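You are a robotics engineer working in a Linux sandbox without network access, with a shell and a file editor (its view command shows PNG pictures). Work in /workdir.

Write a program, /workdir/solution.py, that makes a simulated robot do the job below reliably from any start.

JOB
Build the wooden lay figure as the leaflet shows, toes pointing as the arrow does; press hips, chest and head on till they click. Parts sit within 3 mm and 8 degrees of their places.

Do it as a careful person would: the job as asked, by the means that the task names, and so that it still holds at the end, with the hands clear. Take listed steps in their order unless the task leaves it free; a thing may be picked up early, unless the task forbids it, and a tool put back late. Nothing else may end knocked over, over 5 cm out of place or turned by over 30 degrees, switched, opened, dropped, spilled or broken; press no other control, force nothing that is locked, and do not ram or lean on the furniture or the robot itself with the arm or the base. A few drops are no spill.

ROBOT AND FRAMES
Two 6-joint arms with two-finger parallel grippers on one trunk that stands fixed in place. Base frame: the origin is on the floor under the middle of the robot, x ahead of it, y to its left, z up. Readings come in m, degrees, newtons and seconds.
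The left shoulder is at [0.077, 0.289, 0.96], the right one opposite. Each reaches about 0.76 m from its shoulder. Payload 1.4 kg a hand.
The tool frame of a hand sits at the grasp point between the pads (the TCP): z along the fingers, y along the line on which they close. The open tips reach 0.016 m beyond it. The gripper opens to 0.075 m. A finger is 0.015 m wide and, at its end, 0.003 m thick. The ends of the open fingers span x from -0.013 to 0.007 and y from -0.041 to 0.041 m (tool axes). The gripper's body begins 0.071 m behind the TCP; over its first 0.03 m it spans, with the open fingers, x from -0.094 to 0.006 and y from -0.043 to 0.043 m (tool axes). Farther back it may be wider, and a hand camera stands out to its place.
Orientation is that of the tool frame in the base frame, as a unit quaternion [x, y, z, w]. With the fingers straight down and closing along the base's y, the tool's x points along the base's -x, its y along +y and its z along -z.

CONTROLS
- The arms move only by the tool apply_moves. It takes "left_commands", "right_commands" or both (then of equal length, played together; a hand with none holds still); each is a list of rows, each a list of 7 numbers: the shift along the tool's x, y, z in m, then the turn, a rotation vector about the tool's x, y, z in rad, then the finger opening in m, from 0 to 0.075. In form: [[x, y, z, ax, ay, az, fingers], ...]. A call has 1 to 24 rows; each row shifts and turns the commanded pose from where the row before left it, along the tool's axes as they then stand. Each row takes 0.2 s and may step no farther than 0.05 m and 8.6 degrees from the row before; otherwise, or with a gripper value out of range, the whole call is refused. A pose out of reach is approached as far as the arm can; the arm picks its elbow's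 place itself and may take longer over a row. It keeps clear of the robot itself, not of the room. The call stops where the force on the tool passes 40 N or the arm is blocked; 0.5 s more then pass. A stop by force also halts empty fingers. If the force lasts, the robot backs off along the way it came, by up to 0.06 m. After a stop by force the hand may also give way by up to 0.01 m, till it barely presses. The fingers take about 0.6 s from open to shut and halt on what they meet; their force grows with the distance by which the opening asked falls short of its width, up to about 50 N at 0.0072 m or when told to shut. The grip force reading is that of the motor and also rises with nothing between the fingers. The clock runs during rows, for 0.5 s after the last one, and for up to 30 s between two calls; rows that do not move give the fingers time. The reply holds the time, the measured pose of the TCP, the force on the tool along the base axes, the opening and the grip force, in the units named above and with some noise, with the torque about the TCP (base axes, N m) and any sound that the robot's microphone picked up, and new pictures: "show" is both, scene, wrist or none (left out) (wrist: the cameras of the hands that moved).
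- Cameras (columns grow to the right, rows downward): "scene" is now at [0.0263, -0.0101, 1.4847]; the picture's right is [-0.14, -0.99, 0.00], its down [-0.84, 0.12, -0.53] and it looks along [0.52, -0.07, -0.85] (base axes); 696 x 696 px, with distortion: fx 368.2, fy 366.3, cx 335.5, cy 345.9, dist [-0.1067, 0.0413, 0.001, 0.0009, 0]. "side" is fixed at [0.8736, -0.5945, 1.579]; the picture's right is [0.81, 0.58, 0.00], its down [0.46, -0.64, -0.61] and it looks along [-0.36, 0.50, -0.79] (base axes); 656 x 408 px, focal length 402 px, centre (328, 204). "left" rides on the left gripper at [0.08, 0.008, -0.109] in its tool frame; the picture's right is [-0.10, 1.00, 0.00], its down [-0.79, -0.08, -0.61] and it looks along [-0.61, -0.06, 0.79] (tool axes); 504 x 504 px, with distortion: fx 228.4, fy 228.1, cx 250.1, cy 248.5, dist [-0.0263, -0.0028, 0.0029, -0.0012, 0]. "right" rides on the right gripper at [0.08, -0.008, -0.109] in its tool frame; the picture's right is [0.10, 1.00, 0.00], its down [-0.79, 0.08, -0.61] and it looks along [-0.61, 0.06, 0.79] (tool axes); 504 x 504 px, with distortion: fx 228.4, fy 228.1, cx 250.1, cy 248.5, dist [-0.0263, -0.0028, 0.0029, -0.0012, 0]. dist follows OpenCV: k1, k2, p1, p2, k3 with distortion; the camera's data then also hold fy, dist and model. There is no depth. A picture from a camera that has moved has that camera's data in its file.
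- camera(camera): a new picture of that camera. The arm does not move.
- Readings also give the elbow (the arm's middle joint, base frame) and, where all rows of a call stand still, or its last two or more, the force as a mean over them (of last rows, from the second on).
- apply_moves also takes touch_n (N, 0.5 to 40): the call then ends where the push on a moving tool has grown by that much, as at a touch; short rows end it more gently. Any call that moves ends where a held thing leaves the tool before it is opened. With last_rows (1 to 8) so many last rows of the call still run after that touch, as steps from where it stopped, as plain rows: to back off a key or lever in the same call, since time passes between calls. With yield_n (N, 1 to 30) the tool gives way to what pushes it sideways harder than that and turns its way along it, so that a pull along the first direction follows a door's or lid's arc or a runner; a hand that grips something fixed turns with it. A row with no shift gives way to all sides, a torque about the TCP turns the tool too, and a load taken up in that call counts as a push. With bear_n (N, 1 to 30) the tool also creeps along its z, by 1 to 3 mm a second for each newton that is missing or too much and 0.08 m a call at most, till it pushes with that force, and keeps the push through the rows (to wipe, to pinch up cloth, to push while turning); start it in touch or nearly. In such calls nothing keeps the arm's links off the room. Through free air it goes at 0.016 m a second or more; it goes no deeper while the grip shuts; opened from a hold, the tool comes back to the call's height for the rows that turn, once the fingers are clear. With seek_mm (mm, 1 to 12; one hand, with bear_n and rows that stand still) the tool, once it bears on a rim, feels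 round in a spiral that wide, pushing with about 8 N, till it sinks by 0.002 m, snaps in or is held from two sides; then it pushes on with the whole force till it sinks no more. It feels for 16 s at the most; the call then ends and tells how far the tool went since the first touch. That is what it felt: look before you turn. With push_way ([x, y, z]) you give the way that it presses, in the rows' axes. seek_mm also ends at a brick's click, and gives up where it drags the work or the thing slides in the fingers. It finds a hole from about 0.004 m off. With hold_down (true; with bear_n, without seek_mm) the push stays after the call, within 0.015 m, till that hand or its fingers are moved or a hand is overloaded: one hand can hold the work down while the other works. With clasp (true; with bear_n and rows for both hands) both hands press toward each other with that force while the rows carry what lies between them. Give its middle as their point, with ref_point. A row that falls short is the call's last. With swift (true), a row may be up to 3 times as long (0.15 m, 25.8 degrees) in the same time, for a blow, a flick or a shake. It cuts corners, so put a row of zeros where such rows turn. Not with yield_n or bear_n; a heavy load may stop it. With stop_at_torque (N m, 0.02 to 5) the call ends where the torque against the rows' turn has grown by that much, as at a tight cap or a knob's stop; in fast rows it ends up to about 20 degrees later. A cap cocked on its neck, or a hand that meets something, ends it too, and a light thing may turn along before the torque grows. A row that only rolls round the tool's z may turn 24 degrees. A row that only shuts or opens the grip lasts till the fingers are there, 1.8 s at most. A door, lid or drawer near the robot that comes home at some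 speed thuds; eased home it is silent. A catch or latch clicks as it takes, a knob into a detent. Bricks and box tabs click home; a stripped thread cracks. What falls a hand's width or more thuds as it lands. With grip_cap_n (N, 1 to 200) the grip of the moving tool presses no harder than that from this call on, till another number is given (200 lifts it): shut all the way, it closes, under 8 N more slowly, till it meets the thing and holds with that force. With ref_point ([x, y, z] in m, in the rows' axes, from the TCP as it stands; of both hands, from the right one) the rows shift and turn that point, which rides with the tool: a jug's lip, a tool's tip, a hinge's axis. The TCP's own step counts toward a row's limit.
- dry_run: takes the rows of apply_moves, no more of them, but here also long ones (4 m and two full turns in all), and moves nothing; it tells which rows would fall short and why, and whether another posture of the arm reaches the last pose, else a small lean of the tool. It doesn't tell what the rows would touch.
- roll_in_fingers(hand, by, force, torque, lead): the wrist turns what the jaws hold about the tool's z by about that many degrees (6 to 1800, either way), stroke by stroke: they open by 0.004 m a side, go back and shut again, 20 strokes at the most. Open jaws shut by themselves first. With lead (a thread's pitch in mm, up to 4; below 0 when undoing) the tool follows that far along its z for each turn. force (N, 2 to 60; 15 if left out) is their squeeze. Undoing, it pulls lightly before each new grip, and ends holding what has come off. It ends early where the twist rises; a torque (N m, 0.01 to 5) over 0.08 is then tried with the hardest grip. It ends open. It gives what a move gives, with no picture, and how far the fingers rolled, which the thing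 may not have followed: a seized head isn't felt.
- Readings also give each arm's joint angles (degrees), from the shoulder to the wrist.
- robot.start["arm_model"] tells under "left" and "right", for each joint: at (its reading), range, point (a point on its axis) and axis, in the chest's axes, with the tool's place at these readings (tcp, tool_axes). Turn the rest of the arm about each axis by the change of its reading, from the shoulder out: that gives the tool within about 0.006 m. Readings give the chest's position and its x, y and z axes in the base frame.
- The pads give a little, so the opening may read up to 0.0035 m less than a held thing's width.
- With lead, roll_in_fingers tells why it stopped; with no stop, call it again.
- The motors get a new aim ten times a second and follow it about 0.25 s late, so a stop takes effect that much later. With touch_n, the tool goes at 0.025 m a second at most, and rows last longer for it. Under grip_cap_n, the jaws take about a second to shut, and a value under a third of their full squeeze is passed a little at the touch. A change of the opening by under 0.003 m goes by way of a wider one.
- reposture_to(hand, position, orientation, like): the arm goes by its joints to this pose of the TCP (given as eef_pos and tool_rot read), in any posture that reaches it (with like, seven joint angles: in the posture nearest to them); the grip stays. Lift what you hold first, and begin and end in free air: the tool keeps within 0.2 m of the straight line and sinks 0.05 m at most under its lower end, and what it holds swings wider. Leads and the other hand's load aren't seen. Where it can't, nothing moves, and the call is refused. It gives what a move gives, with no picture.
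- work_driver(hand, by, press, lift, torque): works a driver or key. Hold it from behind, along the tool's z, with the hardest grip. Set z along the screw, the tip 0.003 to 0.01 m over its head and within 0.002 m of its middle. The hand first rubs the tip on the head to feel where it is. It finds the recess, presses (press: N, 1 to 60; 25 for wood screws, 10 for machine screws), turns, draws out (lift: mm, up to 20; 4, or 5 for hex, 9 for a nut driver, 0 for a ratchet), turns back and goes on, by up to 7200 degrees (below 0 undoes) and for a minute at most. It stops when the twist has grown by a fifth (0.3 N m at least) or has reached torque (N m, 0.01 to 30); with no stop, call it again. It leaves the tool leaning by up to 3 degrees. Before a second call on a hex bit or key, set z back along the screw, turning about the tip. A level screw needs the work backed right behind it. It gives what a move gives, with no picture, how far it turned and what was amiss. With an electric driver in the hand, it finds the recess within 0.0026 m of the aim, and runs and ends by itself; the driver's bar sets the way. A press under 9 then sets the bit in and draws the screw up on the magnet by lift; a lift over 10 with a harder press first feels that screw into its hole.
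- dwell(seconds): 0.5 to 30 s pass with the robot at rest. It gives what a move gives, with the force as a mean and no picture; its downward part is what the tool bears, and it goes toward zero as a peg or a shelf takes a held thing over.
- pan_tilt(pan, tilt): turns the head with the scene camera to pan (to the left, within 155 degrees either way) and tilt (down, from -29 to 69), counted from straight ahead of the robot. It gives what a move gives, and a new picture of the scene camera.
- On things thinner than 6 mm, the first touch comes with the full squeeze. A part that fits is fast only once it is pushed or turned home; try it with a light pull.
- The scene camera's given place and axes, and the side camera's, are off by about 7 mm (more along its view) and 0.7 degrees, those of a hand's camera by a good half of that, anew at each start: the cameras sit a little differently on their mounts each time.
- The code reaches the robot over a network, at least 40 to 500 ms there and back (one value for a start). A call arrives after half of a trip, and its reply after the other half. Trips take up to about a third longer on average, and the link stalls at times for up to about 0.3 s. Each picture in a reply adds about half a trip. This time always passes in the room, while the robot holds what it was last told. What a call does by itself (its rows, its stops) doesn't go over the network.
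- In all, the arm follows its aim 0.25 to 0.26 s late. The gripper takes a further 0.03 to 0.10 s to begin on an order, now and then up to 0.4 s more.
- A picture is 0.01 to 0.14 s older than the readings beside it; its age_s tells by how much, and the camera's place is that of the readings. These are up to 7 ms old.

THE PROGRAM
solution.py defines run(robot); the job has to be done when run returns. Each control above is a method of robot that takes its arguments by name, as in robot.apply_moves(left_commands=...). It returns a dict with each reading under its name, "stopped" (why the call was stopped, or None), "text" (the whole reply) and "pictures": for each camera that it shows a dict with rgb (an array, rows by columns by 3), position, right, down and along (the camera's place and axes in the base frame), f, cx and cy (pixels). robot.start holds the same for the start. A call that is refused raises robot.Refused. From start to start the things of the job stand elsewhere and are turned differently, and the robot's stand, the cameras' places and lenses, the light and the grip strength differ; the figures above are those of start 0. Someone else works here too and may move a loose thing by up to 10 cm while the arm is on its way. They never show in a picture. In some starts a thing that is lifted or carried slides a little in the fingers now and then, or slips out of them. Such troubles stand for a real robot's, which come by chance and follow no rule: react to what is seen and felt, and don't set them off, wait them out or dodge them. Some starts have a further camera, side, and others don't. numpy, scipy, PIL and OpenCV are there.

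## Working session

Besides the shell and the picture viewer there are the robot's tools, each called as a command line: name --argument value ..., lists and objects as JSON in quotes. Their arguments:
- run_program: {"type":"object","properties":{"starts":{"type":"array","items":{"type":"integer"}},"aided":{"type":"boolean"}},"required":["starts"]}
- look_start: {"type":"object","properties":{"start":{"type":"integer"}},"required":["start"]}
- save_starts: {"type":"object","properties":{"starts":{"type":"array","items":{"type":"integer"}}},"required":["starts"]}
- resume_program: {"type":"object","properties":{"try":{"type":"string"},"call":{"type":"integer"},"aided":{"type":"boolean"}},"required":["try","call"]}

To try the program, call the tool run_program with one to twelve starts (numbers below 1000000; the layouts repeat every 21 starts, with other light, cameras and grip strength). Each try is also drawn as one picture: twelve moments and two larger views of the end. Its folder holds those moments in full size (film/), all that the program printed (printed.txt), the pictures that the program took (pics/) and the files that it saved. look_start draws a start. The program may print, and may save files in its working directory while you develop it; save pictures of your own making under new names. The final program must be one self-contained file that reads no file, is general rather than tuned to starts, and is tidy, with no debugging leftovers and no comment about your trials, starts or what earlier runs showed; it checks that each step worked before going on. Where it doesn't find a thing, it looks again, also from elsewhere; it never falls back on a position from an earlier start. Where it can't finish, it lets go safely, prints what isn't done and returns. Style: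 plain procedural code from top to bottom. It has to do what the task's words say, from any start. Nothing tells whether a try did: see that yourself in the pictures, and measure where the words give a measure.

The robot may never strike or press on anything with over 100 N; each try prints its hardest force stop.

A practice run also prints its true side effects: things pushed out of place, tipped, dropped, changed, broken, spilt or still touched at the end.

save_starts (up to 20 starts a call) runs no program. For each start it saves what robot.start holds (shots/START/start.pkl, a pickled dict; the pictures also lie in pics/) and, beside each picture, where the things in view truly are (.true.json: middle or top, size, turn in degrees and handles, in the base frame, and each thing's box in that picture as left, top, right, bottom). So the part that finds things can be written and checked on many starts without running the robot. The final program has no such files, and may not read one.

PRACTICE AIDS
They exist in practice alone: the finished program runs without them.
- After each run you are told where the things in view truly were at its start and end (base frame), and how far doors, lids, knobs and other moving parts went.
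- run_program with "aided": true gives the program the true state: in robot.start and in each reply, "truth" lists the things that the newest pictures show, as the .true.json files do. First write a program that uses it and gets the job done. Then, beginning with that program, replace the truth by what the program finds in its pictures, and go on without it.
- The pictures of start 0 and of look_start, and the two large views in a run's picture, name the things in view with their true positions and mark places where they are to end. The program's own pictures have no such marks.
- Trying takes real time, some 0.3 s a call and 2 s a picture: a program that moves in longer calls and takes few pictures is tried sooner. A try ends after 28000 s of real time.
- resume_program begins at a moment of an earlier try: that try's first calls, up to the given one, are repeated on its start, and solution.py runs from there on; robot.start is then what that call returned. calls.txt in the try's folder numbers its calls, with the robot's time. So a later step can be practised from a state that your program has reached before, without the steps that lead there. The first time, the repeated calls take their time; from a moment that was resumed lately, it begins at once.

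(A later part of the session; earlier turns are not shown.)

```bash
cd /workdir; cat src/70_plan.py src/75_survey.py
```

```text
# ---------------------------------------------------------------------------------------------------- planning grips

PADS = np.array([(0, 0, 7), (1, 0, 10), (2, 0, 12.5)]) * MM
TILTS = np.r_[np.arange(-180, 180, 15), 8, 22, 38, 49, 52, 55, 57.5, 62] * DEG
SPARE, APPROACH, HOVER, ENGAGED = .02, .055, .025, .012
SNUG = np.array([0, 0, 0, 2 * MM])
REGRIP_COST, MAKESHIFT_COST = 5, 10


def leaflet_steps():
    """The seats in the leaflet's order, each fixed to its base. length is how far the rod or pin stands out beyond it."""
    rigid = new_thing('seat').at

    def step(kind, base, seat, length, press=False):
        return Record(kind=kind, parent=next(t for t in world.things if t.kind == base), T=seat, at=rigid, length=length,
                      press=press, thing=None, presses=0, good=False, mends=0, failures=[])
    legs = [step(kind, 'stand', rod @ shift(0, 0, z), LEG_ROD_LENGTH - z)
            for kind, z in (('foot', 0), ('shin', .013), ('knee', .0622), ('thigh', .0762)) for rod in LEG_RODS]
    trunk = [step('hips', 'stand', shift(0, 0, .150), .013, True), step('waist', 'hips', shift(0, 0, .030), .026),
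             step('chest', 'hips', shift(0, 0, .0437), .0123, True), step('head', 'chest', shift(0, 0, .0533), .011, True)]
    arms = [step(kind, 'chest', rod @ shift(0, 0, z), ARM_ROD_LENGTH - z)
            for kind, z in (('upper arm', .009), ('forearm', .051), ('hand', .086)) for rod in ARM_RODS]
    return legs + trunk + arms


def alike(shape):
    """The turns that leave a shape as it is."""
    turns = turn(Z, np.linspace(0, 2 * np.pi, shape.ways or 24, endpoint=False))
    return np.r_[turns, turns @ shift(0, 0, shape.height) @ turn(X, np.pi)] if shape.flips else turns


def grips_of(thing):
    """For each place to grip a thing: tool poses in its frame, by symmetry and by tilt, and their costs."""
    grips, shape = [], thing.shape
    for i, (point, azimuths, width) in enumerate([*shape.grips, *shape.makeshifts]):
        azimuths = azimuths or (range(0, 360 // shape.ways, 15) if shape.ways else [0])
        azimuth, tilt, pad = grid(np.array(azimuths) * DEG, TILTS, range(len(PADS))).T
        holds = alike(shape)[:, None] @ shift(np.array(point) * MM) @ aimed(azimuth, tilt) @ shift(-PADS[pad.astype(int)])
        grips.append(Record(index=i, width=width * MM, opening=width * MM + SPARE, holds=holds, cost=.5 * pad ** 2,
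                            makeshift=i >= len(shape.grips)))
    return grips


def worst_costs(hand, stations, opening, spheres):
    """The highest cost, by strain and tightness, met at a series of stations, each an array of tool poses.
    It is infinite where one is out of reach or touches something."""
    postures = np.zeros((len(stations),) + stations[0].shape[:-2] + (6,))
    strains, tightness = np.zeros((2,) + postures.shape[1:-1])
    for q, tools in zip(postures, stations):
        ok = np.isfinite(strains)
        q[ok] = solve(hand, tools[ok])
        strains[ok] = np.maximum(strains[ok], strain(hand, q[ok]))
    for q in postures:
        ok = np.isfinite(strains + tightness)
        if ok.any():
            gap = clearance(hand, q[ok], opening, spheres)
            tightness[ok] = np.maximum(tightness[ok], np.where(gap > LEAST_GAP, 2 * np.exp((LEAST_GAP - gap) / .005), np.inf))
    return strains + tightness


def pick_costs(hand, thing, T, tools, opening, ignore=()):
    """The costs of taking up, or of putting down, a thing that rests at T with these tool poses."""
    spheres = np.vstack([room_spheres([thing, *ignore]), moved(T, thing.shape.spheres) - [0, 0, 0, LEAST_GAP]])
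    tools = T @ tools
    stations = [tools, tools @ shift(0, 0, -APPROACH), tools @ shift(0, 0, -APPROACH / 2), shift(UP * .03) @ tools]
    return worst_costs(hand, stations, opening, spheres)


def thread_costs(hand, thing, step, tools, width):
    """The costs of threading a thing held with these tool poses, and how far above its seat it has to be let go."""
    seat, spheres, opening = pose(step), room_spheres([thing]) - SNUG, width + SPARE / 2
    engaged = 0 if step.press else max(step.length - (ENGAGED if step.parent.kind != 'chest' else thing.shape.height / 2), 0)
    heights = np.linspace(step.length + HOVER, engaged, 4)
    cost = worst_costs(hand, [seat @ shift(0, 0, z) @ tools for z in heights], opening, spheres)
    drop, going = np.full(cost.shape, engaged, float), np.isfinite(cost)
    for z in np.array([100, 80, 60, 45, 35, 25, 15, 8, 2]) * MM:
        if z < engaged and step.parent.kind != 'chest':
            going[going] = worst_costs(hand, [seat @ shift(0, 0, z) @ tools[going]], opening, spheres) < cost[going] + 2
            drop[going] = z
    ok = np.isfinite(cost)
    freed = seat @ shift(drop[ok, None] * UP) @ tools[ok]
    cost[ok] = np.maximum(cost[ok], worst_costs(hand, [freed @ shift(0, 0, -z) for z in (.02, .04)], opening, spheres))
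    lean = np.arccos(np.clip(-(seat @ tools)[..., Z, Z], -1, 1))
    cost += shunned(step, hand, tools) + step.press * (lean / (25 * DEG)) ** 2
    return cost + drop / .02 * (step.parent.kind != 'chest'), drop


def free_rests(thing, orientations, count):
    """Poses for a thing on the mat with room round them, spread over where the hands work best."""
    spots = grid(np.arange(.32, .62, .02), np.arange(-.4, .41, .02), [MAT_TOP])
    radius = norm(thing.shape.points - thing.shape.middle).max() + .008
    spheres = np.vstack([room_spheres([thing]), moved(pose(world.mat), chain((.09, 0, 0), (.09, .4, 0), .04, .02))])
    room = (norm(spots[:, None, :2] - spheres[:, :2]) - spheres[:, 3]).min(1) - radius
    wishes = [(.43, -.17), (.43, .17), (.44, -.3), (.44, .3), (.54, -.12), (.54, .12)][:count]
    cost = np.where(on_mat(spots, -min(radius, .04) - .025) & (room > .008), .3 * np.exp(-room / .025), np.inf)
    rests = [shift(spots[(cost + norm(spots[:, :2] - wish)).argmin()]) @ T for wish in wishes if np.isfinite(cost.min())
             for T in orientations]
    return [rest for rest in rests if sphere_gap(moved(rest, thing.shape.spheres), spheres) > .01]


def best_move(ways, takes, puts):
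    """The cheapest of the hands and grips, given the costs of taking and of putting for each of them."""
    best = Record(cost=np.inf)
    for (hand, grip), take, put in zip(ways, takes, puts):
        cost = take.min(0) + put + grip.cost
        k = cost.argmin()
        if cost[k] < best.cost:
            best = Record(cost=cost[k], hand=hand, width=grip.width, opening=grip.opening,
                          hold=grip.holds[take[:, k].argmin(), k], rest=None)
    return best


def plan_move(thing, put_costs, rests=None):
    """How to take a thing to its goal, if need be by way of a rest from which it can be gripped better.
    With no put_costs, how to take it to any of the rests."""
    ways = [(hand, grip) for grip in grips_of(thing) for hand in HANDS]
    takes = [pick_costs(hand, thing, pose(thing), g.holds, g.opening) + shunned(thing, hand, g.holds) for hand, g in ways]
    puts = put_costs and [put_costs(hand, g) for hand, g in ways]
    best = best_move(ways, takes, puts) if puts else Record(cost=np.inf)
    direct = best.cost
    if direct < REGRIP_COST + 3 or not any(np.isfinite(take).any() for take in takes):
        return best
    for rest in rests or free_rests(thing, resting_poses(thing.shape, 1 if upright(pose(thing)) else 8), 4):
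        there = [pick_costs(hand, thing, rest, g.holds, g.opening) for hand, g in ways]
        first = best_move(ways, takes, [cost.min(0) for cost in there])
        second = best_move(ways, there, puts).cost if puts else first.cost
        first.cost = (first.cost + second) / 2 if second < direct - 3 else np.inf
        first.cost += REGRIP_COST + 3 * (1 - rest[Z, Z])
        if first.cost < best.cost:
            best, first.rest = first, rest
    return best


def shunned(thing, hand, tools):
    """A cost for tool poses like those that have failed on this thing or seat."""
    cost = np.zeros(tools.shape[:-2])
    for failed_hand, failed in thing.failures:
        cost += 5 * (failed_hand == hand) * np.exp(-norm((pose(thing) @ tools - failed)[..., :3, Z]) / .4)
    return cost


def plan_step(steps):
    """The best next move for the open steps of one kind; with two alike, the other is kept in mind."""
    things = [t for t in world.things if t.kind == steps[0].kind and t.state == 'loose']
    known = {}

    def put_costs(j, hand, grip):
        if (j, hand, grip.index) not in known:
            known[j, hand, grip.index] = thread_costs(hand, things[0], steps[j], grip.holds, grip.width)[0].min(0)
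        return known[j, hand, grip.index] + MAKESHIFT_COST * grip.makeshift
    moves = [[plan_move(t, partial(put_costs, j)) for j in range(len(steps))] for t in things]
    costs = np.minimum([[move.cost for move in row] for row in moves], 100)
    pairs = costs[::-1, ::-1] if costs.shape == (2, 2) else 0
    i, j = np.unravel_index((1.01 * costs + pairs).argmin(), costs.shape)
    return things[i], steps[j], moves[i][j]


def plan_drag(thing):
    """How to pull a thing toward where the hands work best, with the shut fingertips on its top.
    Returns the hand, the tool's pose in the thing's frame and the pull."""
    T, others = pose(thing), room_spheres([thing])
    points = apply(T, thing.shape.points)
    top = points[points[:, Z] > points[:, Z].max() - MM].mean(0)
    azimuth, tilt, roll = grid(np.arange(0, 360, 10), np.arange(0, 71, 2.5), [-60, -30, 0, 30, 60]).T * DEG
    tools, corners = aimed(azimuth, tilt) @ turn(Z, roll), FINGERTIP[[0, 2]]
    tools = shift(top) @ tools @ shift(-corners[apply(tools, corners)[..., Z].argmin(1)])
    wish = heading(np.array([.45, .25 * np.sign(top[Y])]) - top[:2])
    for off in np.array([0, 30, -30, 60, -60, 90, -90]) * DEG:
        pull = turn(Z, wish + off)[:3, X] * .04
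        lane = moved(shift(np.outer([.5, 1], pull)) @ T, thing.shape.spheres)
        if sphere_gap(lane, others).min() > .003 and level(top + 1.5 * pull) <= level(top):
            stations = [shift(step) @ tools for step in (0 * UP, pull / 2, pull, UP * .02, pull + UP * .02)]
            costs = np.array([worst_costs(hand, stations, 0, others) + abs(roll) + tilt for hand in HANDS])
            if np.isfinite(costs.min()):
                i, k = np.unravel_index(costs.argmin(), costs.shape)
                return HANDS[i], inverse(T) @ tools[k], pull
    raise Setback(f'no hand gets to the {thing.kind}')


# ---------------------------------------------------------------------------------------------------- looking round

SURVEY = {'right': [(-.12, -.36, -35, 55), (.08, -.3, 10, 40), (.05, -.12, 40, 50), (-.14, -.14, -20, 70), (-.1, .05, 20, 45)],
          'left': [(-.12, .36, 35, 55), (-.03, .25, -35, 45), (-.16, .12, 20, 70), (-.03, -.02, -10, 40), (-.14, -.14, -25, 50)]}


def look_down(hand, target, swing, dip, distance):
    """A view of a place on the table from about this side, this steeply and this far; none if the arm has no way."""
    wish = aimed(heading(target - SHOULDER[hand]) + swing * DEG, (90 - dip) * DEG)[:3, Z]
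    go_home(OTHER[hand])
    spheres, hiders = np.vstack([room_spheres(), arm_at(OTHER[hand], HOME[OTHER[hand]], WIDEST)]), present_spheres()
    try:
        travel(hand, viewpoint(hand, target[None], lambda d, r: 5 * norm(d - wish) + 12 * abs(r - distance), spheres,
                               hiders=hiders[norm(hiders[:, :2] - target[:2]) > .03] * [1, 1, 1, distance < .2]), WIDEST)
    except NoWay:
        return []
    return look(hand)


def look_round():
    """Views from both hands that cover the mat; they differ a little from time to time."""
    return [view for hand in HANDS for x, y, swing, dip in SURVEY[hand]
            for view in look_down(hand, apply(pose(world.mat), np.array([x, y, 0])), swing + world.random.normal() * 8, dip, .3)]


def look_closely(place):
    """Two near views of a place on the table."""
    for hand in sorted(HANDS, key=lambda h: -SIDE[h] * place[Y]):
        views = [view for swing, dip in ((25, 70), (-30, 42)) for view in look_down(hand, place, swing * SIDE[hand], dip, .15)]
        if views:
            break
    return views


def fit_in_turn(views, sources, rounds):
    """Fits views that were taken one after the other, with the arms moving in between."""
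    for view in views:
        for hand in HANDS:
            age_play(hand, np.ones(6))
        fit_outlines([view], sources, rounds)
    for hand in HANDS:
        age_play(hand, np.full(6, 3))
    for view in views:
        place_camera(view)


def identify(views):
    """Finds the lost things in the views. What leaves doubt is looked at closely and judged once more."""
    seen = []
    for last in False, False, False, True:
        sought = lost()
        if not sought:
            break
        last_places = np.array([pose(t)[:3, 3] for t in sought])
        strays = sorted(recognise(views, sought), key=lambda place: norm(last_places - place).min())[:2 * len(lost())]
        doubted = [t for t in sought if t.state != 'lost' and t.doubted]
        places = [apply(pose(t), t.shape.middle) for t in doubted] + strays
        places = [place for place in places if all(norm(place - other) > .025 for other in seen)]
        if last or not places:
            break
        for place in sorted(places, key=lambda place: place[Y]):
            views = views + look_closely(place)
            seen.append(place)
        for thing in doubted:
            thing.state = 'lost'
    for thing in present():
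        thing.doubted = False


def survey():
    """Finds the mat and the parts, and with them the errors of the arms and cameras."""
    for thing in world.things:
        thing.state = 'lost'
    go_home(*HANDS)
    note(world.robot.pan_tilt(pan=-5, tilt=55))
    scene, = look('scene')
    T, _ = find_mat([scene], on_plane(.6, 0, 0), np.arange(-70, 71, 3) * DEG, .35, .01)
    anchor(world.mat, 'fixed', None, T, spread([15, 15, 0], [0, 0, 2]))
    views = [scene] + look_round()
    balance(views)
    views = [classify(view) for view in views]
    for things, doubt, rounds in ([world.stand], 8, 8), (world.things, 3, 5):
        recognise(views[:len(things)], things)
        for thing in present():
            loosen(thing, spread([doubt, doubt, 0], 0))
        world.P[:len(ROBOT_DOUBT), :len(ROBOT_DOUBT)] += np.diag((ROBOT_DOUBT / 3) ** 2)
        loosen(world.mat, spread([5, 5, 0], [0, 0, .5]))
        fit_in_turn(views, (fingertips, mat_edges, features), rounds)
        for thing in world.things:
            thing.state = 'lost'
    identify(views)
    world.surveyed = True


def take_stock(thorough):
    """Checks with the scene camera that the loose things are where they should be, and looks for those that are not."""
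    go_home(*HANDS)
    scene, = look('scene')
    fit_outlines([scene], (features,))
    unsure = [step for step in world.steps if step.thing and step.thing.doubted]
    for thing in present():
        shown, share = support(thing, [scene])
        trace_low(thing, shown, share)
        if thing.doubted and thing.state != 'held' and thing is not world.stand or thing.state == 'loose' and shown > 7 and share < .3:
            thing.state = 'lost'
    if lost() and not thorough:
        identify([scene])
    if lost() or thorough:
        views = [scene] + look_round()
        for thing in [t for t in present() if thorough and t.state == 'loose' and t is not world.stand]:
            thing.state = 'lost'
        identify(views)
    for step in unsure:
        if step.thing.state == 'lost':
            step.thing.state, step.thing.doubted = 'mounted', False
        else:
            step.thing, step.mends = None, 0
    if lost():
        raise Setback(f'the {lost()[0].kind} cannot be found')


def contrast(view, piece, pixels):
    """How much more of the piece's wood lies just inside these outline points than just outside."""
    image = view.material[piece.material]
    return sum(sample(image, pixels - d * piece.normals) - sample(image, pixels + d * piece.normals) for d in (1.5, 3)) / 2


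def wooden_pieces(views, thing):
    return [(view, f) for view in views for f in features(view) if f.thing is thing and f.material in (LIGHT, DARK, SOMBRE)]


def find_turn(views, thing):
    """Turns a mounted thing's estimate about its rod to where its outline best matches the wood in the views."""
    poses, scores = thing.T @ turn(Z, np.arange(0, 360 // thing.shape.ways, 10) * DEG), []
    for thing.T in poses:
        contrasts = np.concatenate([np.zeros(20)] + [contrast(v, f, f.pixels) for v, f in wooden_pieces(views, thing)])
        scores.append(contrasts.mean())
    trace('  turn', np.array(scores))
    thing.T = poses[np.argmax(scores)]


def hunt(views, thing, sigma):
    """Moves a thing's estimate, by about sigma at most, to where its outline best matches the wood in the views."""
    axes, pivot = pose(thing.parent)[:3, :3], shift(thing.shape.middle)
    for scale in 1, .6, .3, .15:
        steps = world.random.normal(size=(500, 6)) * sigma * scale * np.linspace(0, 1.5, 500)[:, None]
        middle, score = (pose(thing) @ pivot)[:3, 3], -np.square(steps / (sigma + 1e-9)).sum(1) * 20
        for view, f in wooden_pieces(views, thing):
            points = f.points + (steps[:, None, :3] + np.cross(steps[:, None, 3:], (f.points - middle) @ axes)) @ axes.T
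            score += contrast(view, f, project(view, points.reshape(-1, 3))[0].reshape(len(steps), -1, 2)).sum(1)
        thing.T = nudged(thing.T @ pivot, steps[score.argmax()]) @ inverse(pivot)


def refit(views, *doubts):
    """Fits the views, allowing each (thing, sigma) to have moved that much or, if need be, much more.
    Returns the things that cannot be fitted; the estimate then stays as it was."""
    def saved():
        return world.x.copy(), world.P.copy(), [thing.T for thing, _ in doubts]

    def restore(state):
        world.x, world.P = state[0].copy(), state[1].copy()
        for (thing, _), T in zip(doubts, state[2]):
            thing.T = T
        for view in views:
            place_camera(view)

    before, tries, wide = saved(), [], [False] * len(doubts)
    for _ in range(2):
        restore(before)
        for (thing, sigma), search in zip(doubts, wide):
            spins = thing.state == 'mounted' and thing.shape.ways and not thing.parent.press
            if search:
                find_turn(views, thing) if spins else hunt(views, thing, 10 * sigma)
            loosen(thing, sigma * (2 if spins else 5) ** search, apply(thing.T, thing.shape.middle * (not spins)))
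        fit_outlines(views)
        shown, shares = np.array([support(thing, views) for thing, _ in doubts]).T
        shares[shown < 8] = 1
        tries.append((shares.sum() - .1 * sum(wide), shares, saved()))
        wide = shares < .8
        if not wide.any():
            break
    _, shares, state = max(tries, key=lambda t: t[0])
    misfits = [thing for (thing, _), share in zip(doubts, shares) if share < .55]
    restore(before if misfits else state)
    return misfits


def confirm(views, *doubts):
    for thing in refit(views, *doubts):
        thing.doubted = thing.state != 'mounted'
        raise Setback(f'the {thing.kind} is not where it should be')
```

```bash
cd /workdir; cat src/80_act.py
```

```text
# ---------------------------------------------------------------------------------------------------- handling

ON_TABLE, IN_FINGERS = spread([.7, .7, 0], [0, 0, .7]), spread([.3, .15, .3], [.4, .8, .4])
WEIGHTS, GRIP_FORCES, LIGHT_GRIP = {'stand': 5.5}, {'stand': 200, 'hips': 25, 'chest': 25, 'head': 20}, 10
PRESS_FORCES = {'hips': 9, 'chest': 9, 'head': 16}
PRESS_SPOTS = {'hips': ((.013, .030), (WIDEST, .004)), 'chest': ((.013, .0533), (.036, .051)), 'head': ((0, .046),)}
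HOPS = [(0, 0), (0, 0), (1.8, 0), (-1.8, 0)], [(0, 0), (0, 1.6), (0, -1.6), (3, 0), (-3, 0)]


def on_rod(thing):
    """How much a mounted thing may shift and turn between two looks."""
    return spread([.1, .1, 1], [.2, .2, 2 * (thing.shape.ways > 0)])


def grasp_of(thing):
    """The pose of the tool that holds a thing, in the thing's frame."""
    return inverse(pose(thing)) @ pose(thing.parent)


def grip(thing, move, force, *doubts):
    """Closes the fingers on a thing, looking at it twice on the way."""
    hand = move.hand
    thing.failures.append((hand, pose(thing) @ move.hold))
    travel(hand, solve(hand, back(pose(thing) @ move.hold, APPROACH)), move.opening)
    if abs(world.grip[hand] - move.opening) > MM:
        set_fingers(hand, move.opening)
    confirm(look(hand), *doubts)
    for distance in .025, .012:
        glide(hand, back(pose(thing) @ move.hold, distance), learn=.8, pace=1.3)
    refit(look(hand), *doubts)
    for _ in range(4):
        miss = glide(hand, pose(thing) @ move.hold, learn=.7)
        trace('  miss', miss * 1e3)
        if norm(miss * [.5, 1, .7]) < 1.2 * MM:
            break
    if norm(miss) > .004:
        world.sag[hand] = USUAL_SAG
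        raise Setback(f'the fingers do not get to the {thing.kind}')
    set_fingers(hand, move.width + .003)
    set_fingers(hand, 0, grip_cap_n=force)
    if not max(move.width - .006, .0015) < world.opening[hand] < move.width + .004:
        thing.doubted = thing.state == 'loose'
        raise Setback(f'the fingers did not shut on the {thing.kind}')
    miss = shift((inverse(pose(hand)) @ pose(thing) @ move.hold)[:3, 3] * [1, 0, 1])
    anchor(thing, 'held', hand, pose(hand) @ miss @ inverse(move.hold), spread([1, .6, 1], 3), PADS[0])
    thing.width = move.width


def pick(thing, move):
    hand = move.hand
    go_home(OTHER[hand])
    grip(thing, move, GRIP_FORCES.get(thing.kind, LIGHT_GRIP), (thing, ON_TABLE))
    world.push[hand] = UP * WEIGHTS.get(thing.kind, 0)
    glide(hand, shift(UP * .03) @ pose(hand), pace=1.5)
    refit(look(hand), (thing, IN_FINGERS))
    thing.failures.pop()


def put_down(thing, rest):
    hand, turns, opening = thing.parent, alike(thing.shape), thing.width + SPARE
    goal = rest @ turns[pick_costs(hand, thing, rest, turns @ grasp_of(thing), opening).argmin()]
    travel(hand, solve(hand, shift(UP * .03) @ goal @ grasp_of(thing)))
    refit(look(hand), (thing, IN_FINGERS))
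    glide(hand, shift(UP * .007) @ goal @ grasp_of(thing), learn=.9)
    world.push[hand] = np.zeros(3)
    glide(hand, shift(UP * -.002) @ goal @ grasp_of(thing))
    set_fingers(hand, opening)
    set_loose(thing, shift((pose(thing) - goal)[:3, 3] * [1, 1, 0]) @ goal, 2, 4)
    glide(hand, back(pose(hand), APPROACH), pace=2)
    confirm(look(hand), (thing, ON_TABLE))


def set_aside(thing):
    """Puts a held thing down on a free spot: upright if the hand can, else lying, else just as it is held."""
    shape, grasp = thing.shape, grasp_of(thing)
    as_held = laid_down(shape, aimed(np.array([-.5, .5]), np.full(2, 25 * DEG)) @ inverse(grasp))
    for orientations in resting_poses(shape, 8), as_held, shift(UP * .012) @ as_held:
        rests = free_rests(thing, orientations, 6)
        costs = [pick_costs(thing.parent, thing, rest, alike(shape) @ grasp, thing.width + SPARE).min() + 5 * (not upright(rest))
                 for rest in rests]
        if np.isfinite(min(costs, default=np.inf)):
            return put_down(thing, rests[np.argmin(costs)])
    raise Setback(f'there is no place to put the {thing.kind} down')


def drag(thing):
    hand, tool, pull = plan_drag(thing)
    go_home(OTHER[hand])
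    travel(hand, solve(hand, shift(UP * .02) @ pose(thing) @ tool), .002)
    set_fingers(hand, .002)
    confirm(look(hand), (thing, ON_TABLE))
    for height in .008, .004:
        glide(hand, shift(UP * height) @ pose(thing) @ tool, learn=.8)
    thing.doubted = True
    for step in 0 * pull, pull:
        glide(hand, shift(step) @ pose(thing) @ tool, push=-UP * .7, pace=.7)
    set_loose(thing, shift(pull) @ pose(thing), 5, 10)
    glide(hand, shift(UP * .02) @ pose(thing) @ tool)
    take_stock(thorough=False)


def make_room(thing):
    """For a thing that no grip takes to its place: moves it or a neighbour aside, or drags it into reach."""
    gaps = [(norm(pose(t)[:2, 3] - pose(thing)[:2, 3]), t.at, t) for t in world.things[1:] if t.state == 'loose']
    near = [t for gap, _, t in sorted(gaps) if gap < .17]
    in_reach = any(np.isfinite(pick_costs(hand, thing, pose(thing), g.holds, g.opening, near)).any()
                   for g in grips_of(thing) for hand in HANDS)
    for other in [t for t in near if in_reach and t.removals < 2]:
        move = plan_move(other, None)
        if np.isfinite(move.cost):
            other.removals += 1
            pick(other, move)
            return put_down(other, move.rest)
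    thing.removals += 1
    if thing.removals > 8:
        raise Setback(f'no grip takes the {thing.kind} to its place')
    drag(thing)


# ---------------------------------------------------------------------------------------------------- threading

def tool_at(thing, step, height):
    """The tool pose that holds the thing this far above its seat."""
    return pose(step) @ shift(0, 0, height) @ thing.turned @ grasp_of(thing)


def mouth(thing, step):
    """Where the mouth of the held thing's bore is, counted from its seat."""
    return (inverse(pose(step)) @ pose(thing) @ inverse(thing.turned))[:3, 3]


def watch(thing, step, way, afresh):
    """Sets the free hand where its camera sees the rod's tip from the side, clear of the other arm's way;
    afresh: from another side than now."""
    hand, watcher = thing.parent, OTHER[thing.parent]
    tip, row = pose(step) @ shift(0, 0, step.length), pose(world.stand)[:3, X]
    F = true_frames(hand, solve(hand, tool_at(thing, step, step.length)))
    across = unit(np.cross(tip[:3, Z], tip[:3, 3] - apply(F[-1], LENS[hand])))
    now = unit(tip[:3, 3] - apply(pose(watcher), LENS[watcher]))

    def preference(directions, distances):
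        in_line, stale = np.exp(-(directions @ np.cross(UP, row) / .3) ** 4), np.exp(-(norm(directions - now) / .35) ** 2)
        return 12 * distances - 6 * abs(directions @ across) + 2 * abs(directions[:, Z] + .3) + 5 * in_line + 5 * afresh * stale
    spheres = np.vstack([room_spheres(), arm_at(hand, way, thing.width)])
    screens = [(F[-1], piece) for piece in hand_pieces(hand, thing.width)] + [(F[i], piece) for i, piece in ARM_PIECES]
    travel(watcher, viewpoint(watcher, apply(tip, grid([0], [0], [-.011, -.003])), preference, spheres, screens), WIDEST)


def lower(thing, step, height, stride):
    """Leads the thing down its rod to this height, stride by stride. Returns whether it followed."""
    start = mouth(thing, step)[Z]
    for goal in np.linspace(start, height, int((start - height) / stride) + 2)[1:] if start > height + MM else ():
        glide(thing.parent, tool_at(thing, step, goal))
        trace('  lower', np.r_[goal, mouth(thing, step)] * 1e3, world.reply[thing.parent + '_contact_force'])
        if mouth(thing, step)[Z] > goal + max(.003, .3 * stride):
            return False
    return True


def lift_off(thing, step):
    """Lifts the held thing along its rod till it is clear of the tip."""
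    rise = max(step.length + HOVER - mouth(thing, step)[Z], 0)
    glide(thing.parent, shift(pose(step)[:3, Z] * rise) @ pose(thing.parent))


def enter(thing, step, hop):
    """Brings the bore over the rod, or by hop beside where the rod seems to be, and down. Returns whether it went on."""
    hand, tip = thing.parent, step.length
    thing.turned[:2, 3] += hop[:2]
    confirm(look(*HANDS), (thing, IN_FINGERS), *figure_doubts())
    for height in .017, .009:
        glide(hand, tool_at(thing, step, tip + height), learn=.8)
    confirm(look(*HANDS), (thing, IN_FINGERS), *figure_doubts())
    for _ in range(4):
        glide(hand, tool_at(thing, step, tip + .0035), learn=.6)
        trace('  aim', mouth(thing, step) * 1e3 - [0, 0, tip * 1e3], hop * 1e3)
        if norm(mouth(thing, step)[:2]) < .8 * MM:
            break
    if norm(mouth(thing, step)[:2]) < .002:
        lower(thing, step, max(tip - .009, .002), .006)
        confirm(look(*HANDS), (thing, IN_FINGERS), *figure_doubts())
        where = mouth(thing, step)
        trace('mouth', where * 1e3 - [0, 0, tip * 1e3])
        if where[Z] < tip - (.0025 if step.press else .004) and norm((where + hop / 2)[:2]) < .0015 + norm(hop) / 2:
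            return True
    lift_off(thing, step)
    thing.turned[:2, 3] -= hop[:2]
    return False


def push_on(thing, step):
    """Pushes a tight-fitting part far enough on to stand by itself."""
    for force in 1.5, 3, 4.5:
        if mouth(thing, step)[Z] > .003:
            glide(thing.parent, tool_at(thing, step, mouth(thing, step)[Z] - MM), push=-UP * force)
            trace('  push', force, mouth(thing, step) * 1e3)
    relax(thing.parent)


def snap_seats():
    """The filled seats whose parts have to click."""
    return [step for step in world.steps if step.press and step.thing]


def open_joints():
    """How many of them are not fast, going by the sounds heard."""
    return len(snap_seats()) - world.sounds.count('snap') + world.sounds.count('pop')


def likeliest_open():
    """The seat whose joint needs a press, if any: after a pop the hips, which are the weakest; else the newest."""
    if open_joints() <= 0:
        for step in snap_seats():
            step.presses = 2
    elif world.sounds.count('pop') > world.pops:
        snap_seats()[0].presses = -1
    world.pops = world.sounds.count('pop')
    return min(snap_seats(), key=lambda step: step.presses) if open_joints() > 0 else None


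def figure_doubts():
    """How much the figure may have moved between two looks; a trunk with an open joint can sway."""
    sway = spread([.1, .1, .3], [2, .5, .5]) if open_joints() > 0 else spread(.02, .05)
    return [(world.stand, ON_TABLE)] + [(s.thing, sway) for s in snap_seats()]


def bear_down(hand, touch, most_force, most_depth):
    """Pushes down from a pose, harder and harder, till something is heard. The figure gives way sideways,
    so the tool is steered back over it before the force is raised."""
    sounds, force, aside = len(world.sounds), 0, np.zeros(3)
    for _ in range(2 * most_force + 6):
        depth = max((touch - pose(hand))[Z, 3], 0)
        if len(world.sounds) > sounds or depth > most_depth or force > most_force:
            break
        glide(hand, shift(aside - UP * (depth + MM / 2)) @ touch, push=-UP * force)
        drift = (pose(hand) - touch)[:3, 3] * [1, 1, 0]
        trace('press', force, (pose(hand) - touch)[:3, 3] * 1e3, aside * 1e3, world.reply[hand + '_contact_force'])
        aside -= .6 * drift
        force += norm(drift) < .0025
    relax(hand)


def press(step):
    """Presses a part down till its joint clicks: with the fingertips astride its pin or neck or, where they
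    have no room, with its sides between the fingers."""
    kind, spheres, thing = step.kind, room_spheres() - SNUG, step.thing
    azimuth, tilt = grid(np.array(range(0, 360, 15) if kind == 'head' else (90, 270)) * DEG, np.arange(10, 86, 5) * DEG).T
    for opening, top in PRESS_SPOTS[kind]:
        clamps = opening == WIDEST
        tools = shift(UP * top) @ aimed(azimuth, tilt) @ shift(-FINGERTIP[0] * [1, 0, 1 - clamps / 2])
        stations = [back(pose(thing) @ shift(UP * .004) @ tools, z) for z in (0, .02, .04)]
        costs = np.array([worst_costs(h, stations, opening, spheres) + 6 * tilt ** 2 + shunned(thing, h, tools)
                          + 3 * norm((pose(h) - stations[2])[:, :3, 3]) for h in HANDS])
        if np.isfinite(costs.min()):
            break
    else:
        raise Setback(f'no hand can press on the {kind}')
    i, k = np.unravel_index(costs.argmin(), costs.shape)
    hand, tool = HANDS[i], tools[k]
    trace('press with', hand, np.array([opening, azimuth[k] / DEG, tilt[k] / DEG, costs.min()]))
    step.presses += 1
    go_home(OTHER[hand])
    travel(hand, solve(hand, stations[2][k]), opening)
    set_fingers(hand, opening)
    for distance in .015, 0:
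        confirm(look(hand), *figure_doubts())
        glide(hand, back(pose(thing) @ shift(UP * .004) @ tool, distance), learn=.8)
    if clamps:
        set_fingers(hand, 0, grip_cap_n=15)
    snaps, touch = world.sounds.count('snap'), pose(hand) if clamps else pose(thing) @ tool
    bear_down(hand, touch, PRESS_FORCES[kind], .005 + max(seat_error(step)[0], 0))
    set_fingers(hand, opening) if clamps else glide(hand, shift(UP * .005) @ touch)
    glide(hand, back(pose(hand), .04), pace=1.5)
    if world.sounds.count('snap') > snaps:
        anchor(thing, 'mounted', step, pose(step), spread(.2, .5))
        step.presses = 2
    else:
        thing.failures.append((hand, touch))
    refit(look(hand), *figure_doubts())


def release(thing, step):
    """Lets go of a thing that is on its rod and draws the hand back."""
    hand, height = thing.parent, max(mouth(thing, step)[Z], 0) * (thing.kind == 'head')
    set_fingers(hand, thing.width + SPARE / 2)
    mount(thing, step, height)
    loosen(world.stand, spread([3, 3, 0], [0, 0, 3]) * (step.parent is world.stand))
    glide(hand, back(pose(hand), .04), pace=1.5)


def seat(thing, step, height):
    """Takes a thing that is on its rod down to this height, lets go and sees whether it sits right."""
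    push_on(thing, step) if step.press else lower(thing, step, height, .01 if step.parent.kind == 'chest' else .03)
    release(thing, step)
    views = look(*HANDS)
    step.good = not refit(views, (thing, on_rod(thing)), *figure_doubts()) and support(thing, views)[0] > 14 \
        and sits_right(step) and thing.kind != 'hand'


def seat_error(step):
    """How far a mounted thing sits above its seat, and how far it is turned on it."""
    T = inverse(pose(step)) @ pose(step.thing)
    return T[Z, 3], heading(T[:2, X]) * (step.thing.shape.ways > 0)


def sits_right(step):
    """Once the trunk is on, a part is let be unless it is near the limit, as a new grip may shake the figure apart."""
    height, turned = seat_error(step)
    trace('seated', step.kind, np.array([height * 1e3, turned / DEG]))
    return step.press or abs(height) < 2.5 * MM and abs(turned) < (6.5 if snap_seats() else 4) * DEG


def thread(thing, step):
    hand, turns = thing.parent, alike(thing.shape)
    costs, drops = thread_costs(hand, thing, step, turns @ grasp_of(thing), thing.width)
    if not np.isfinite(costs.min()):
        raise Setback(f'the {thing.kind} is held too awkwardly')
    thing.turned, drop = turns[costs.argmin()], drops[costs.argmin()]
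    last = tool_at(thing, step, drop)
    way = solve(hand, np.array([tool_at(thing, step, step.length + HOVER), last, last @ shift(0, 0, -.04)]))
    step.failures.append((hand, last))
    travel(hand, way[0])
    side = unit((thing.turned @ grasp_of(thing))[:3, Y] * [1, 1, 0])
    for hops in HOPS:
        watch(thing, step, way, hops is not HOPS[0])
        thing.step = step
        if any(enter(thing, step, (np.cross(side, UP) * ahead + side * aside) * MM) for ahead, aside in hops):
            seat(thing, step, drop)
            step.failures.pop()
            return
    raise Setback(f'the {thing.kind} did not find its rod')


def inspect(step):
    """Looks closely at a mounted thing, with one camera from the side and one from as far along its rod as may be."""
    thing, stand, axis = step.thing, world.stand, pose(step)[:3, Z]
    probes, hiders = apply(pose(thing), thing.shape.middle)[None], present_spheres([thing])
    near = 'left' if axis[Y] + probes[0, Y] > 0 else 'right'
    go_home(*HANDS)
    for hand, steep in (near, thing.shape.ways > 0), (OTHER[near], False):
        spheres = np.vstack([room_spheres(), arm_at(OTHER[hand], true_joints(OTHER[hand]), WIDEST)])
        travel(hand, viewpoint(hand, probes, lambda d, r: 25 * r + 5 * abs(np.arccos(-d @ axis) - (0 if steep else 1.3)),
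                               spheres, hiders=hiders[hiders[:, 3] > .004]), WIDEST)
    misfits = refit(look(*HANDS), (thing, 2 * on_rod(thing)), (stand, ON_TABLE))
    if misfits:
        thing.doubted = misfits[0] is thing and not step.press
        raise Setback(f'the {misfits[0].kind} is not where it should be')
    step.good = sits_right(step)


def mend(step):
    """Grips a mounted thing once more, to turn it straight or to press it home."""
    thing, best = step.thing, Record(cost=np.inf)
    spheres = np.vstack([room_spheres([thing]), moved(pose(thing), thing.shape.spheres) - SNUG]) - SNUG
    for hand, g in [(hand, g) for g in grips_of(thing) for hand in HANDS]:
        holds, opening = g.holds.reshape(-1, 4, 4), g.width + SPARE * .6
        now = pose(thing) @ holds
        stations = [now, pose(step) @ holds] + [now @ shift(0, 0, -z) for z in (APPROACH / 2, APPROACH)]
        cost = worst_costs(hand, stations, opening, spheres) + shunned(thing, hand, holds) + np.tile(g.cost, len(g.holds))
        cost += MAKESHIFT_COST * g.makeshift
        if cost.min() < best.cost:
            best = Record(cost=cost.min(), hand=hand, width=g.width, opening=opening, hold=holds[cost.argmin()], rest=None)
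    if not np.isfinite(best.cost):
        raise Setback(f'the mounted {thing.kind} cannot be gripped')
    go_home(OTHER[best.hand])
    grip(thing, best, 4, (thing, on_rod(thing)), (world.stand, ON_TABLE))
    thing.turned, thing.step = np.eye(4), step
    thing.turned = shift(mouth(thing, step) * [1, 1, 0])
    glide(best.hand, tool_at(thing, step, mouth(thing, step)[Z]), pace=.6)
    seat(thing, step, 0)


def withdraw(hand):
    """Takes a hand clear of what it was working on. A part that is well on its rod is left there."""
    thing = held(hand)
    if thing and thing.step:
        step, where = thing.step, mouth(thing, thing.step)
        if norm(where[:2]) < .002 and where[Z] < step.length - min(ENGAGED, step.length / 2):
            release(thing, step)
        else:
            lift_off(thing, step)
            thing.step = None
    elif not thing:
        if not world.grip[hand]:
            set_fingers(hand, world.opening[hand] + .015)
        q = solve(hand, np.array([pose(hand), back(pose(hand), .04)]))
        now, then = clearance(hand, q, world.opening[hand], room_spheres()) if np.isfinite(strain(hand, q[1])) else (1, 1)
        if now < min(then, TRAVEL_GAP / 2):
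            glide(hand, back(pose(hand), .04), pace=1.5)
```

```bash
cd /workdir; cat src/90_run.py src/40_filter.py; cat tools/ed.py tools/g.sh tools/resume.py dev/hooks.py
```

```text
# ---------------------------------------------------------------------------------------------------- the job

MOST_STALLS = 7


def place_stand():
    """Sets the stand where both arms reach it well, with one rod toward each of them."""
    stand, T = world.stand, pose(world.stand)
    spots = np.r_[[T[:3, 3]], grid(np.arange(.38, .58, .01), np.arange(-.15, .151, .01), [MAT_TOP])]
    spheres = room_spheres([stand])
    room = (norm(spots[:, None, :2] - spheres[:, :2]) - spheres[:, 3]).min(1) - .062
    cost = .1 * np.exp(-room / .02) + norm(spots[:, :2] - [.42, 0])
    cost[1:][~on_mat(spots[1:], -.068) | (room[1:] < .008)] = np.inf
    if cost[0] > cost.min() + .03 or abs(T[X, X]) > .35:
        move = plan_move(stand, None, [shift(spots[cost.argmin()]) @ turn(Z, yaw * DEG) for yaw in (-90, 90)])
        if not np.isfinite(move.cost):
            raise Setback('no grip moves the stand')
        trace('stand to', move.rest[:3, 3], cost.min(), move.cost)
        pick(stand, move)
        put_down(stand, move.rest)


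def add_part(steps):
    """Makes one move toward filling one of these seats."""
    thing, step, move = plan_step(steps)
    if not np.isfinite(move.cost):
        return make_room(thing)
    pick(thing, move)
    if move.rest is None:
        thread(thing, step)
    else:
        put_down(thing, move.rest)


def build():
    """Goes on with the leaflet from wherever the figure stands. The feet are looked at once more at the end."""
    if not any(step.thing for step in world.steps):
        place_stand()
    for _ in range(150):
        empty = [step for step in world.steps if not step.thing]
        unsure = [step for step in world.steps if step.thing and not step.good and step.mends < 3]
        joint = likeliest_open()
        if joint:
            if joint.presses > 5:
                return
            press(joint)
        elif unsure:
            unsure[0].mends += 1
            inspect(unsure[0])
            if not unsure[0].good and unsure[0].mends < 3:
                mend(unsure[0])
        elif empty:
            add_part([step for step in empty if step.kind == empty[0].kind])
        elif not world.reviewed:
            world.reviewed = True
            for step in world.steps[:2]:
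                step.good, step.mends = False, 0
        else:
            return


def clear_away():
    """Puts down what the hands hold and takes them out of the way."""
    for hand in HANDS:
        withdraw(hand)
    go_home(*HANDS)
    for hand in HANDS:
        if held(hand):
            set_aside(held(hand))
            go_home(hand)


def set_up(robot):
    world.robot, world.joints, world.opening, world.random = robot, {}, {}, np.random.default_rng(0)
    world.sag, world.sounds, world.pops = {h: USUAL_SAG for h in HANDS}, [], 0
    world.surveyed = world.reviewed = False
    start_estimate()
    note(robot.start)
    world.aim, world.sent, world.grip, world.push = {}, {}, {h: WIDEST for h in HANDS}, {h: np.zeros(3) for h in HANDS}
    world.tint = {camera: np.ones(3) for camera in MOUNTS}
    world.mount = {h: inverse(read_pose(robot.start, h)) @ camera_pose(robot.start['pictures'][h]) for h in HANDS}
    world.steps = leaflet_steps()
    for hand in HANDS:
        take_command(hand)


def recover(thorough):
    """Frees the hands and finds out where everything is now."""
    for hand in HANDS:
        withdraw(hand)
    if not world.surveyed:
        survey()
    take_stock(thorough)
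    for hand in HANDS:
        take_command(hand)
    clear_away()


def work():
    """Builds the figure, and starts again from what it finds after each setback, as long as it gets on."""
    stalls = 0
    while stalls < MOST_STALLS:
        done = sum(step.thing is not None for step in world.steps)
        try:
            recover(thorough=stalls % 3 == 2)
            return build()
        except (Setback, world.robot.Refused, ValueError) as setback:
            print('Setback:', setback)
            trace('CAUGHT', setback)
            stalls = 0 if sum(step.thing is not None for step in world.steps) > done else stalls + 1


def run(robot):
    set_up(robot)
    work()
    for _ in range(3):
        try:
            clear_away()
            break
        except (Setback, robot.Refused) as setback:
            print('Setback:', setback)
    faults = [f'a {s.kind} is not on' if not s.thing else f'a {s.kind} may not sit right' for s in world.steps if not s.good]
    faults += ['a joint of the trunk has not clicked'] * (open_joints() > 0)
    print('Not done: ' + '; '.join(faults) if faults else 'The figure is built.')

# ---------------------------------------------------------------------------------------------------- the estimate
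# The state holds each arm's joint offsets, joint plays and tool error, each camera's mount, and a small step
# for each thing, counted in the axes of what carries it: the room, a hand or another thing.

OFFSETS, PLAYS, TOOLS = {'left': 0, 'right': 24}, {'left': 6, 'right': 30}, {'left': 12, 'right': 36}
MOUNTS = {'left': 18, 'right': 42, 'scene': 48}
PLAY = np.array([.15, .15, .15, .25, .25, .25]) * DEG


def six(at):
    return slice(at, at + 6)


def spread(mm, degrees):
    return np.r_[np.ones(3) * mm * MM, np.ones(3) * degrees * DEG]


ARM_DOUBT = np.r_[np.array([1.2, 1.2, 1.2, 2.5, 2.5, 3]) * DEG, PLAY, spread(3, .3), spread(3.5, .5)]
ROBOT_DOUBT = np.r_[ARM_DOUBT, ARM_DOUBT, spread(7, .7)]


def start_estimate():
    world.x, world.P = np.zeros(len(ROBOT_DOUBT)), np.diag(ROBOT_DOUBT ** 2)
    world.things, world.mat = [new_thing(kind) for kind in KIT], new_thing('mat')
    world.stand = world.things[0]


def new_thing(kind):
    world.x, world.P = np.pad(world.x, (0, 6)), np.pad(world.P, (0, 6))
    return Record(kind=kind, shape=SHAPES.get(kind), at=len(world.x) - 6, parent=None, T=np.eye(4), state='lost',
                  doubted=False, failures=[], removals=0, step=None)


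def true_joints(hand, joints=None):
    return (joints or world.joints)[hand] + world.x[six(OFFSETS[hand])] + world.x[six(PLAYS[hand])]


def tool_error(hand):
    return nudged(np.eye(4), world.x[six(TOOLS[hand])])


def true_frames(hand, q):
    F = frames(hand, q)
    F[..., -1, :, :] = F[..., -1, :, :] @ tool_error(hand)
    return F


def solve(hand, T):
    """True joint angles that bring the true tool to these poses."""
    return joints_for(hand, T @ inverse(tool_error(hand)))


def pose(body, joints=None):
    """Pose of the room (None), a hand (its name), a thing or a seat."""
    if body is None:
        return np.eye(4)
    if isinstance(body, str):
        return true_frames(body, true_joints(body, joints))[-1]
    return pose(body.parent, joints) @ nudged(body.T, world.x[six(body.at)])


def carried(J, at, axes, origin):
    """Adds to a Jacobian the six states that shift and turn a body along given axes."""
    J[:, six(at)] = np.block([[axes, np.cross(origin, axes.T).T], [np.zeros((3, 3)), axes]])
    return J


def jacobian(body, joints):
    """How the body's twist depends on the state."""
    if body is None or isinstance(body, str):
        J = np.zeros((6, len(world.x)))
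        if body:
            F = frames(body, true_joints(body, joints))
            J[:, six(OFFSETS[body])] = J[:, six(PLAYS[body])] = joint_twists(F)
            carried(J, TOOLS[body], F[-1, :3, :3], F[-1, :3, 3])
        return J
    return carried(jacobian(body.parent, joints), body.at, pose(body.parent, joints)[:3, :3], pose(body, joints)[:3, 3])


def anchor(thing, state, parent, T, sigma, pivot=None):
    """Starts a thing's estimate afresh at the pose T."""
    thing.state, thing.parent, thing.T = state, parent, inverse(pose(parent)) @ T
    s = six(thing.at)
    world.x[s] = world.P[s] = world.P[:, s] = 0
    loosen(thing, sigma, pivot)


def loosen(thing, sigma, pivot=None):
    """The thing may have shifted, and turned about a pivot, in the frame of what carries it."""
    A = np.eye(6)
    if pivot is not None:
        A[:3, 3:] = np.cross(pivot - thing.T[:3, 3], np.eye(3)).T
    world.P[six(thing.at), six(thing.at)] += A * sigma ** 2 @ A.T


def age_play(hand, travel):
    """What is known of an arm's play fades as its joints travel."""
    keep = np.exp(-norm(travel) / (25 * DEG)) * (.7 + .3 * np.exp(-abs(travel) / DEG))
    s = six(PLAYS[hand])
    world.x[s] *= keep
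    world.P[s] *= keep[:, None]
    world.P[:, s] *= keep
    world.P[s, s] += np.diag((1 - keep ** 2) * PLAY ** 2)


def present():
    """The things whose places are known."""
    return [t for t in world.things if (world.stand if t.state == 'mounted' else t).state != 'lost']


def lost():
    return [t for t in world.things if t.state == 'lost']


def held(hand):
    return next((t for t in world.things if t.state == 'held' and t.parent == hand), None)


def present_spheres(ignore=()):
    return np.vstack([NOTHING] + [moved(pose(t), t.shape.spheres) for t in present() if not any(t is i for i in ignore)])


def place_camera(view):
    """Sets the view's camera pose, its Jacobian and the pieces that may hide things, from the state."""
    hand = view.camera if view.camera in HANDS else None
    carrier = pose(hand, view.joints)
    view.T = carrier @ nudged(world.mount[hand] if hand else view.given, world.x[six(MOUNTS[view.camera])])
    view.J = carried(jacobian(hand, view.joints), MOUNTS[view.camera], carrier[:3, :3], view.T[:3, 3])
    view.screens = [(np.eye(4), BEAM)] + [(pose(world.mat), LEAFLET)] * (world.mat.state != 'lost')
    for h in HANDS:
        F = true_frames(h, true_joints(h, view.joints))
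        view.screens += [(F[-1], piece) for piece in hand_pieces(h, view.opening[h], h != hand)]
        view.screens += [(F[i], piece) for i, piece in ARM_PIECES if h != hand]


def fuse(views, sense, rounds):
    """Iterated Kalman update. sense(view, round) yields, piece by piece, what carries the piece, its points,
    the picture directions in which they were measured, the offsets found, their weights and the piece's common error."""
    start, identity = world.x.copy(), np.eye(len(world.x))
    for k in range(rounds):
        H, g = np.zeros_like(world.P), np.zeros_like(world.x)
        for view in views:
            place_camera(view)
            for relative, points, normals, offsets, weights, common in sense(view, k):
                A = np.c_[pixel_rates(view, points, normals), offsets]
                B = np.c_[normals, np.ones(len(points))] * common
                AB = (A.T * weights) @ B
                M = (A.T * weights) @ A - AB @ np.linalg.solve((B.T * weights) @ B + np.eye(3), AB.T)
                H += relative.T @ M[:6, :6] @ relative
                g += relative.T @ M[:6, 6]
        gain = np.linalg.solve(identity + world.P @ H, world.P)
        world.x = start + gain @ (g + H @ (world.x - start))
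    world.P = (gain + gain.T) / 2
    for view in views:
        place_camera(view)

def sub(f, a, b):
    f='/workdir/'+f; s=open(f).read(); assert s.count(a)==1, (f,a[:60],s.count(a)); open(f,'w').write(s.replace(a,b))
def between(f, a, b, new):
    """replaces from the start of a up to the start of b (None: the end)"""
    f='/workdir/'+f; s=open(f).read(); assert s.count(a)==1,(f,a,s.count(a)); i=s.index(a); j=s.index(b,i+1) if b else len(s); open(f,'w').write(s[:i]+new+s[j:])
#!/bin/bash
# tools/g.sh RUN FROM TO [grep -v pattern]
awk -v a=$2 -v b=$3 '{n=substr($0,2,4)+0} n>=a && n<=b' /workdir/runs/$1/log/trace.txt | grep -Ev "${4:-stock| found }" | sed -E 's/ cpu *[0-9]+//; s/ +/ /g; s/^\[ ?/[/' | uniq | cut -c1-${W:-140}
# python tools/resume.py RUN SNAP [extra.py]: builds a dev solution.py that goes on from a snapshot
import sys,glob,base64,zlib,subprocess,os
f=sorted(glob.glob(f'/workdir/runs/{sys.argv[1]}/log/{sys.argv[2]}*.snap'))[0]; n=int(os.path.basename(f)[:4]); name=os.path.basename(f)[5:-5]
open('/tmp/resume_extra.py','w').write(f'''
import base64 as _b64, zlib as _zl
def set_up(robot):
    w, args = _pk.loads(_zl.decompress(_b64.b64decode({base64.b64encode(zlib.compress(open(f,'rb').read()))!r})))
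    vars(world).update(w); world.robot = robot; world.reply = robot.start; _D.n = {n}
    for t in world.things: t.shape = SHAPES[t.kind]
    if 'upgrade' in globals(): upgrade()
    _D.first = ({name!r}, args)
_recover = recover
def recover(thorough):
    first, _D.first = _D.first, None
    if not first or first[0] in ('recover', 'take_stock', 'survey'): return _recover(thorough)
    if first[0] not in ('pick', 'add_part', 'place_stand', 'inspect', 'press'): globals()[first[0]](*first[1])
''')
subprocess.run(['python','/workdir/tools/build.py','dev']+sys.argv[3:]+['/tmp/resume_extra.py']); print('call',n,name)


# ==== development hooks (not part of the final program) ====
import pickle as _pk, time as _tm, os as _os, sys as _sys, traceback as _tb
cv2.setNumThreads(1)
np.set_printoptions(precision=2, suppress=True, linewidth=220, legacy='1.25')
_D = Record(n=0, depth=0, save=True, t0=_tm.time(), snap=0, out=_sys.stdout)
def trace(*a):
    print(f"[{_D.n:4d} {getattr(world, 'reply', {}).get('time', 0):6.0f}s cpu{_tm.process_time():4.0f}]" + '  ' * _D.depth, *a, flush=True, file=_D.out)
def trace_low(thing, shown, share):
    if share < .6: trace('  stock', thing.kind, shown, round(share, 2))
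class _Timeout(BaseException): pass
class _Logged:
    def __init__(s, robot):
        s.robot, s.start, s.Refused = robot, robot.start, robot.Refused; _os.makedirs('log', exist_ok=True); s.keep('start', {}, robot.start)
    def keep(s, name, kw, r):
        if not _D.save: return
        e = {k: v for k, v in r.items() if k != 'pictures'}
        e['pictures'] = {c: dict(p, rgb=cv2.imencode('.png', np.ascontiguousarray(p['rgb'], np.uint8))[1]) for c, p in (r.get('pictures') or {}).items() if c != 'side'}
        _pk.dump((name, kw, e), open(f'log/{_D.n:04d}.pkl', 'wb'))
    def __getattr__(s, name):
        def call(**kw):
            if _tm.time() - _D.t0 > 4500: raise _Timeout()
            r = getattr(s.robot, name)(**kw); _D.n += 1; s.keep(name, kw, r)
            snd = [l for l in r.get('text', '').split('\n') if 'sound' in l or 'heard' in l]
            if snd or r.get('stopped'): trace('   ', snd, r.get('stopped'))
            return r
        return call
def _snapshot(name, args):
    if _D.save:
        _pk.dump(({k: v for k, v in vars(world).items() if k not in ('robot', 'reply')}, args), open(f'log/{_D.n:04d}_{name}.snap', 'wb'))
def _say(a):
    if hasattr(a, 'kind') and hasattr(a, 'state'): return f'{a.kind}@{np.round(pose(a)[:3, 3], 3).tolist()}' + (f' lean{np.degrees(np.arccos(np.clip(pose(a)[2, 2], -1, 1))):.0f}')
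    if hasattr(a, 'hold'): return f"{a.hand} cost {a.cost:.1f} tilt {np.degrees(np.arccos(np.clip(-a.hold[2, 2], -1, 1))):.0f}" + (' REST' if a.rest is not None else '')
    if hasattr(a, 'length'): return f'{a.kind} seat {np.round(pose(a)[:3, 3], 3).tolist()}'
    return a if isinstance(a, str) else ''
def _wrap(name):
    f = globals()[name]
    def g(*a, **k):
        trace(name, *[_say(x) for x in a]) if name != 'add_part' else None; _snapshot(name, a); _D.depth += 1
        try: return f(*a, **k)
        except Setback as e: trace('SETBACK', e); raise
        except ValueError: _tb.print_exc(file=_D.out); raise
        finally: _D.depth -= 1
    globals()[name] = g
for _n in ('survey', 'place_stand', 'add_part', 'pick', 'put_down', 'thread', 'recover', 'take_stock', 'set_aside', 'mend', 'inspect', 'seat', 'press', 'drag', 'make_room'):
    if _n in globals(): _wrap(_n)
def _draw(v, k=1.5):
    im = cv2.resize((255 * (v.rgb[..., ::-1] / 255.) ** .7).astype(np.uint8), None, fx=k, fy=k, interpolation=cv2.INTER_CUBIC)
    for f in features(v) + fingertips(v):
        for p in np.round(((f.pixels + .5) * k - .5) * 16).astype(np.int32): cv2.circle(im, (int(p[0]), int(p[1])), 9, (0, 255, 0) if f.material is not None else (255, 0, 255), -1, cv2.LINE_AA, 4)
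    return im[::-1, ::-1] if v.camera != 'scene' else im
_refit = refit
def refit(views, *doubts, **k):
    try: return _refit(views, *doubts, **k)
    finally:
        trace('  fit', '+'.join(v.camera[0] for v in views), *[f'{t.kind} {support(t, views)[0]:.0f}/{support(t, views)[1]:.2f}' for t, _ in doubts], *[f'open {world.opening[h] * 1e3:.1f}' for h in HANDS if held(h)])
        for v in views:
            place_camera(v); cv2.imwrite(f'log/{_D.n:04d}_{v.camera}.jpg', _draw(v))
_survey = survey
def survey():
    _survey(); trace(*[_say(t) if t.state != 'lost' else t.kind + ' LOST' for t in world.things])
    for h in HANDS: trace(h, world.x[six(OFFSETS[h])] / DEG, world.x[six(TOOLS[h])][:3] * 1e3)
_run = run
def run(robot):
    if _D.save: _os.makedirs('log', exist_ok=True); _D.out = open('log/trace.txt', 'w')
    try: _run(_Logged(robot))
    except (Exception, _Timeout) as e: _tb.print_exc(file=_D.out); print('EXC', repr(e)[:150])
    import resource; trace('end; real', round(_tm.time() - _D.t0), 'MB', resource.getrusage(resource.RUSAGE_SELF).ru_maxrss // 1024)
```

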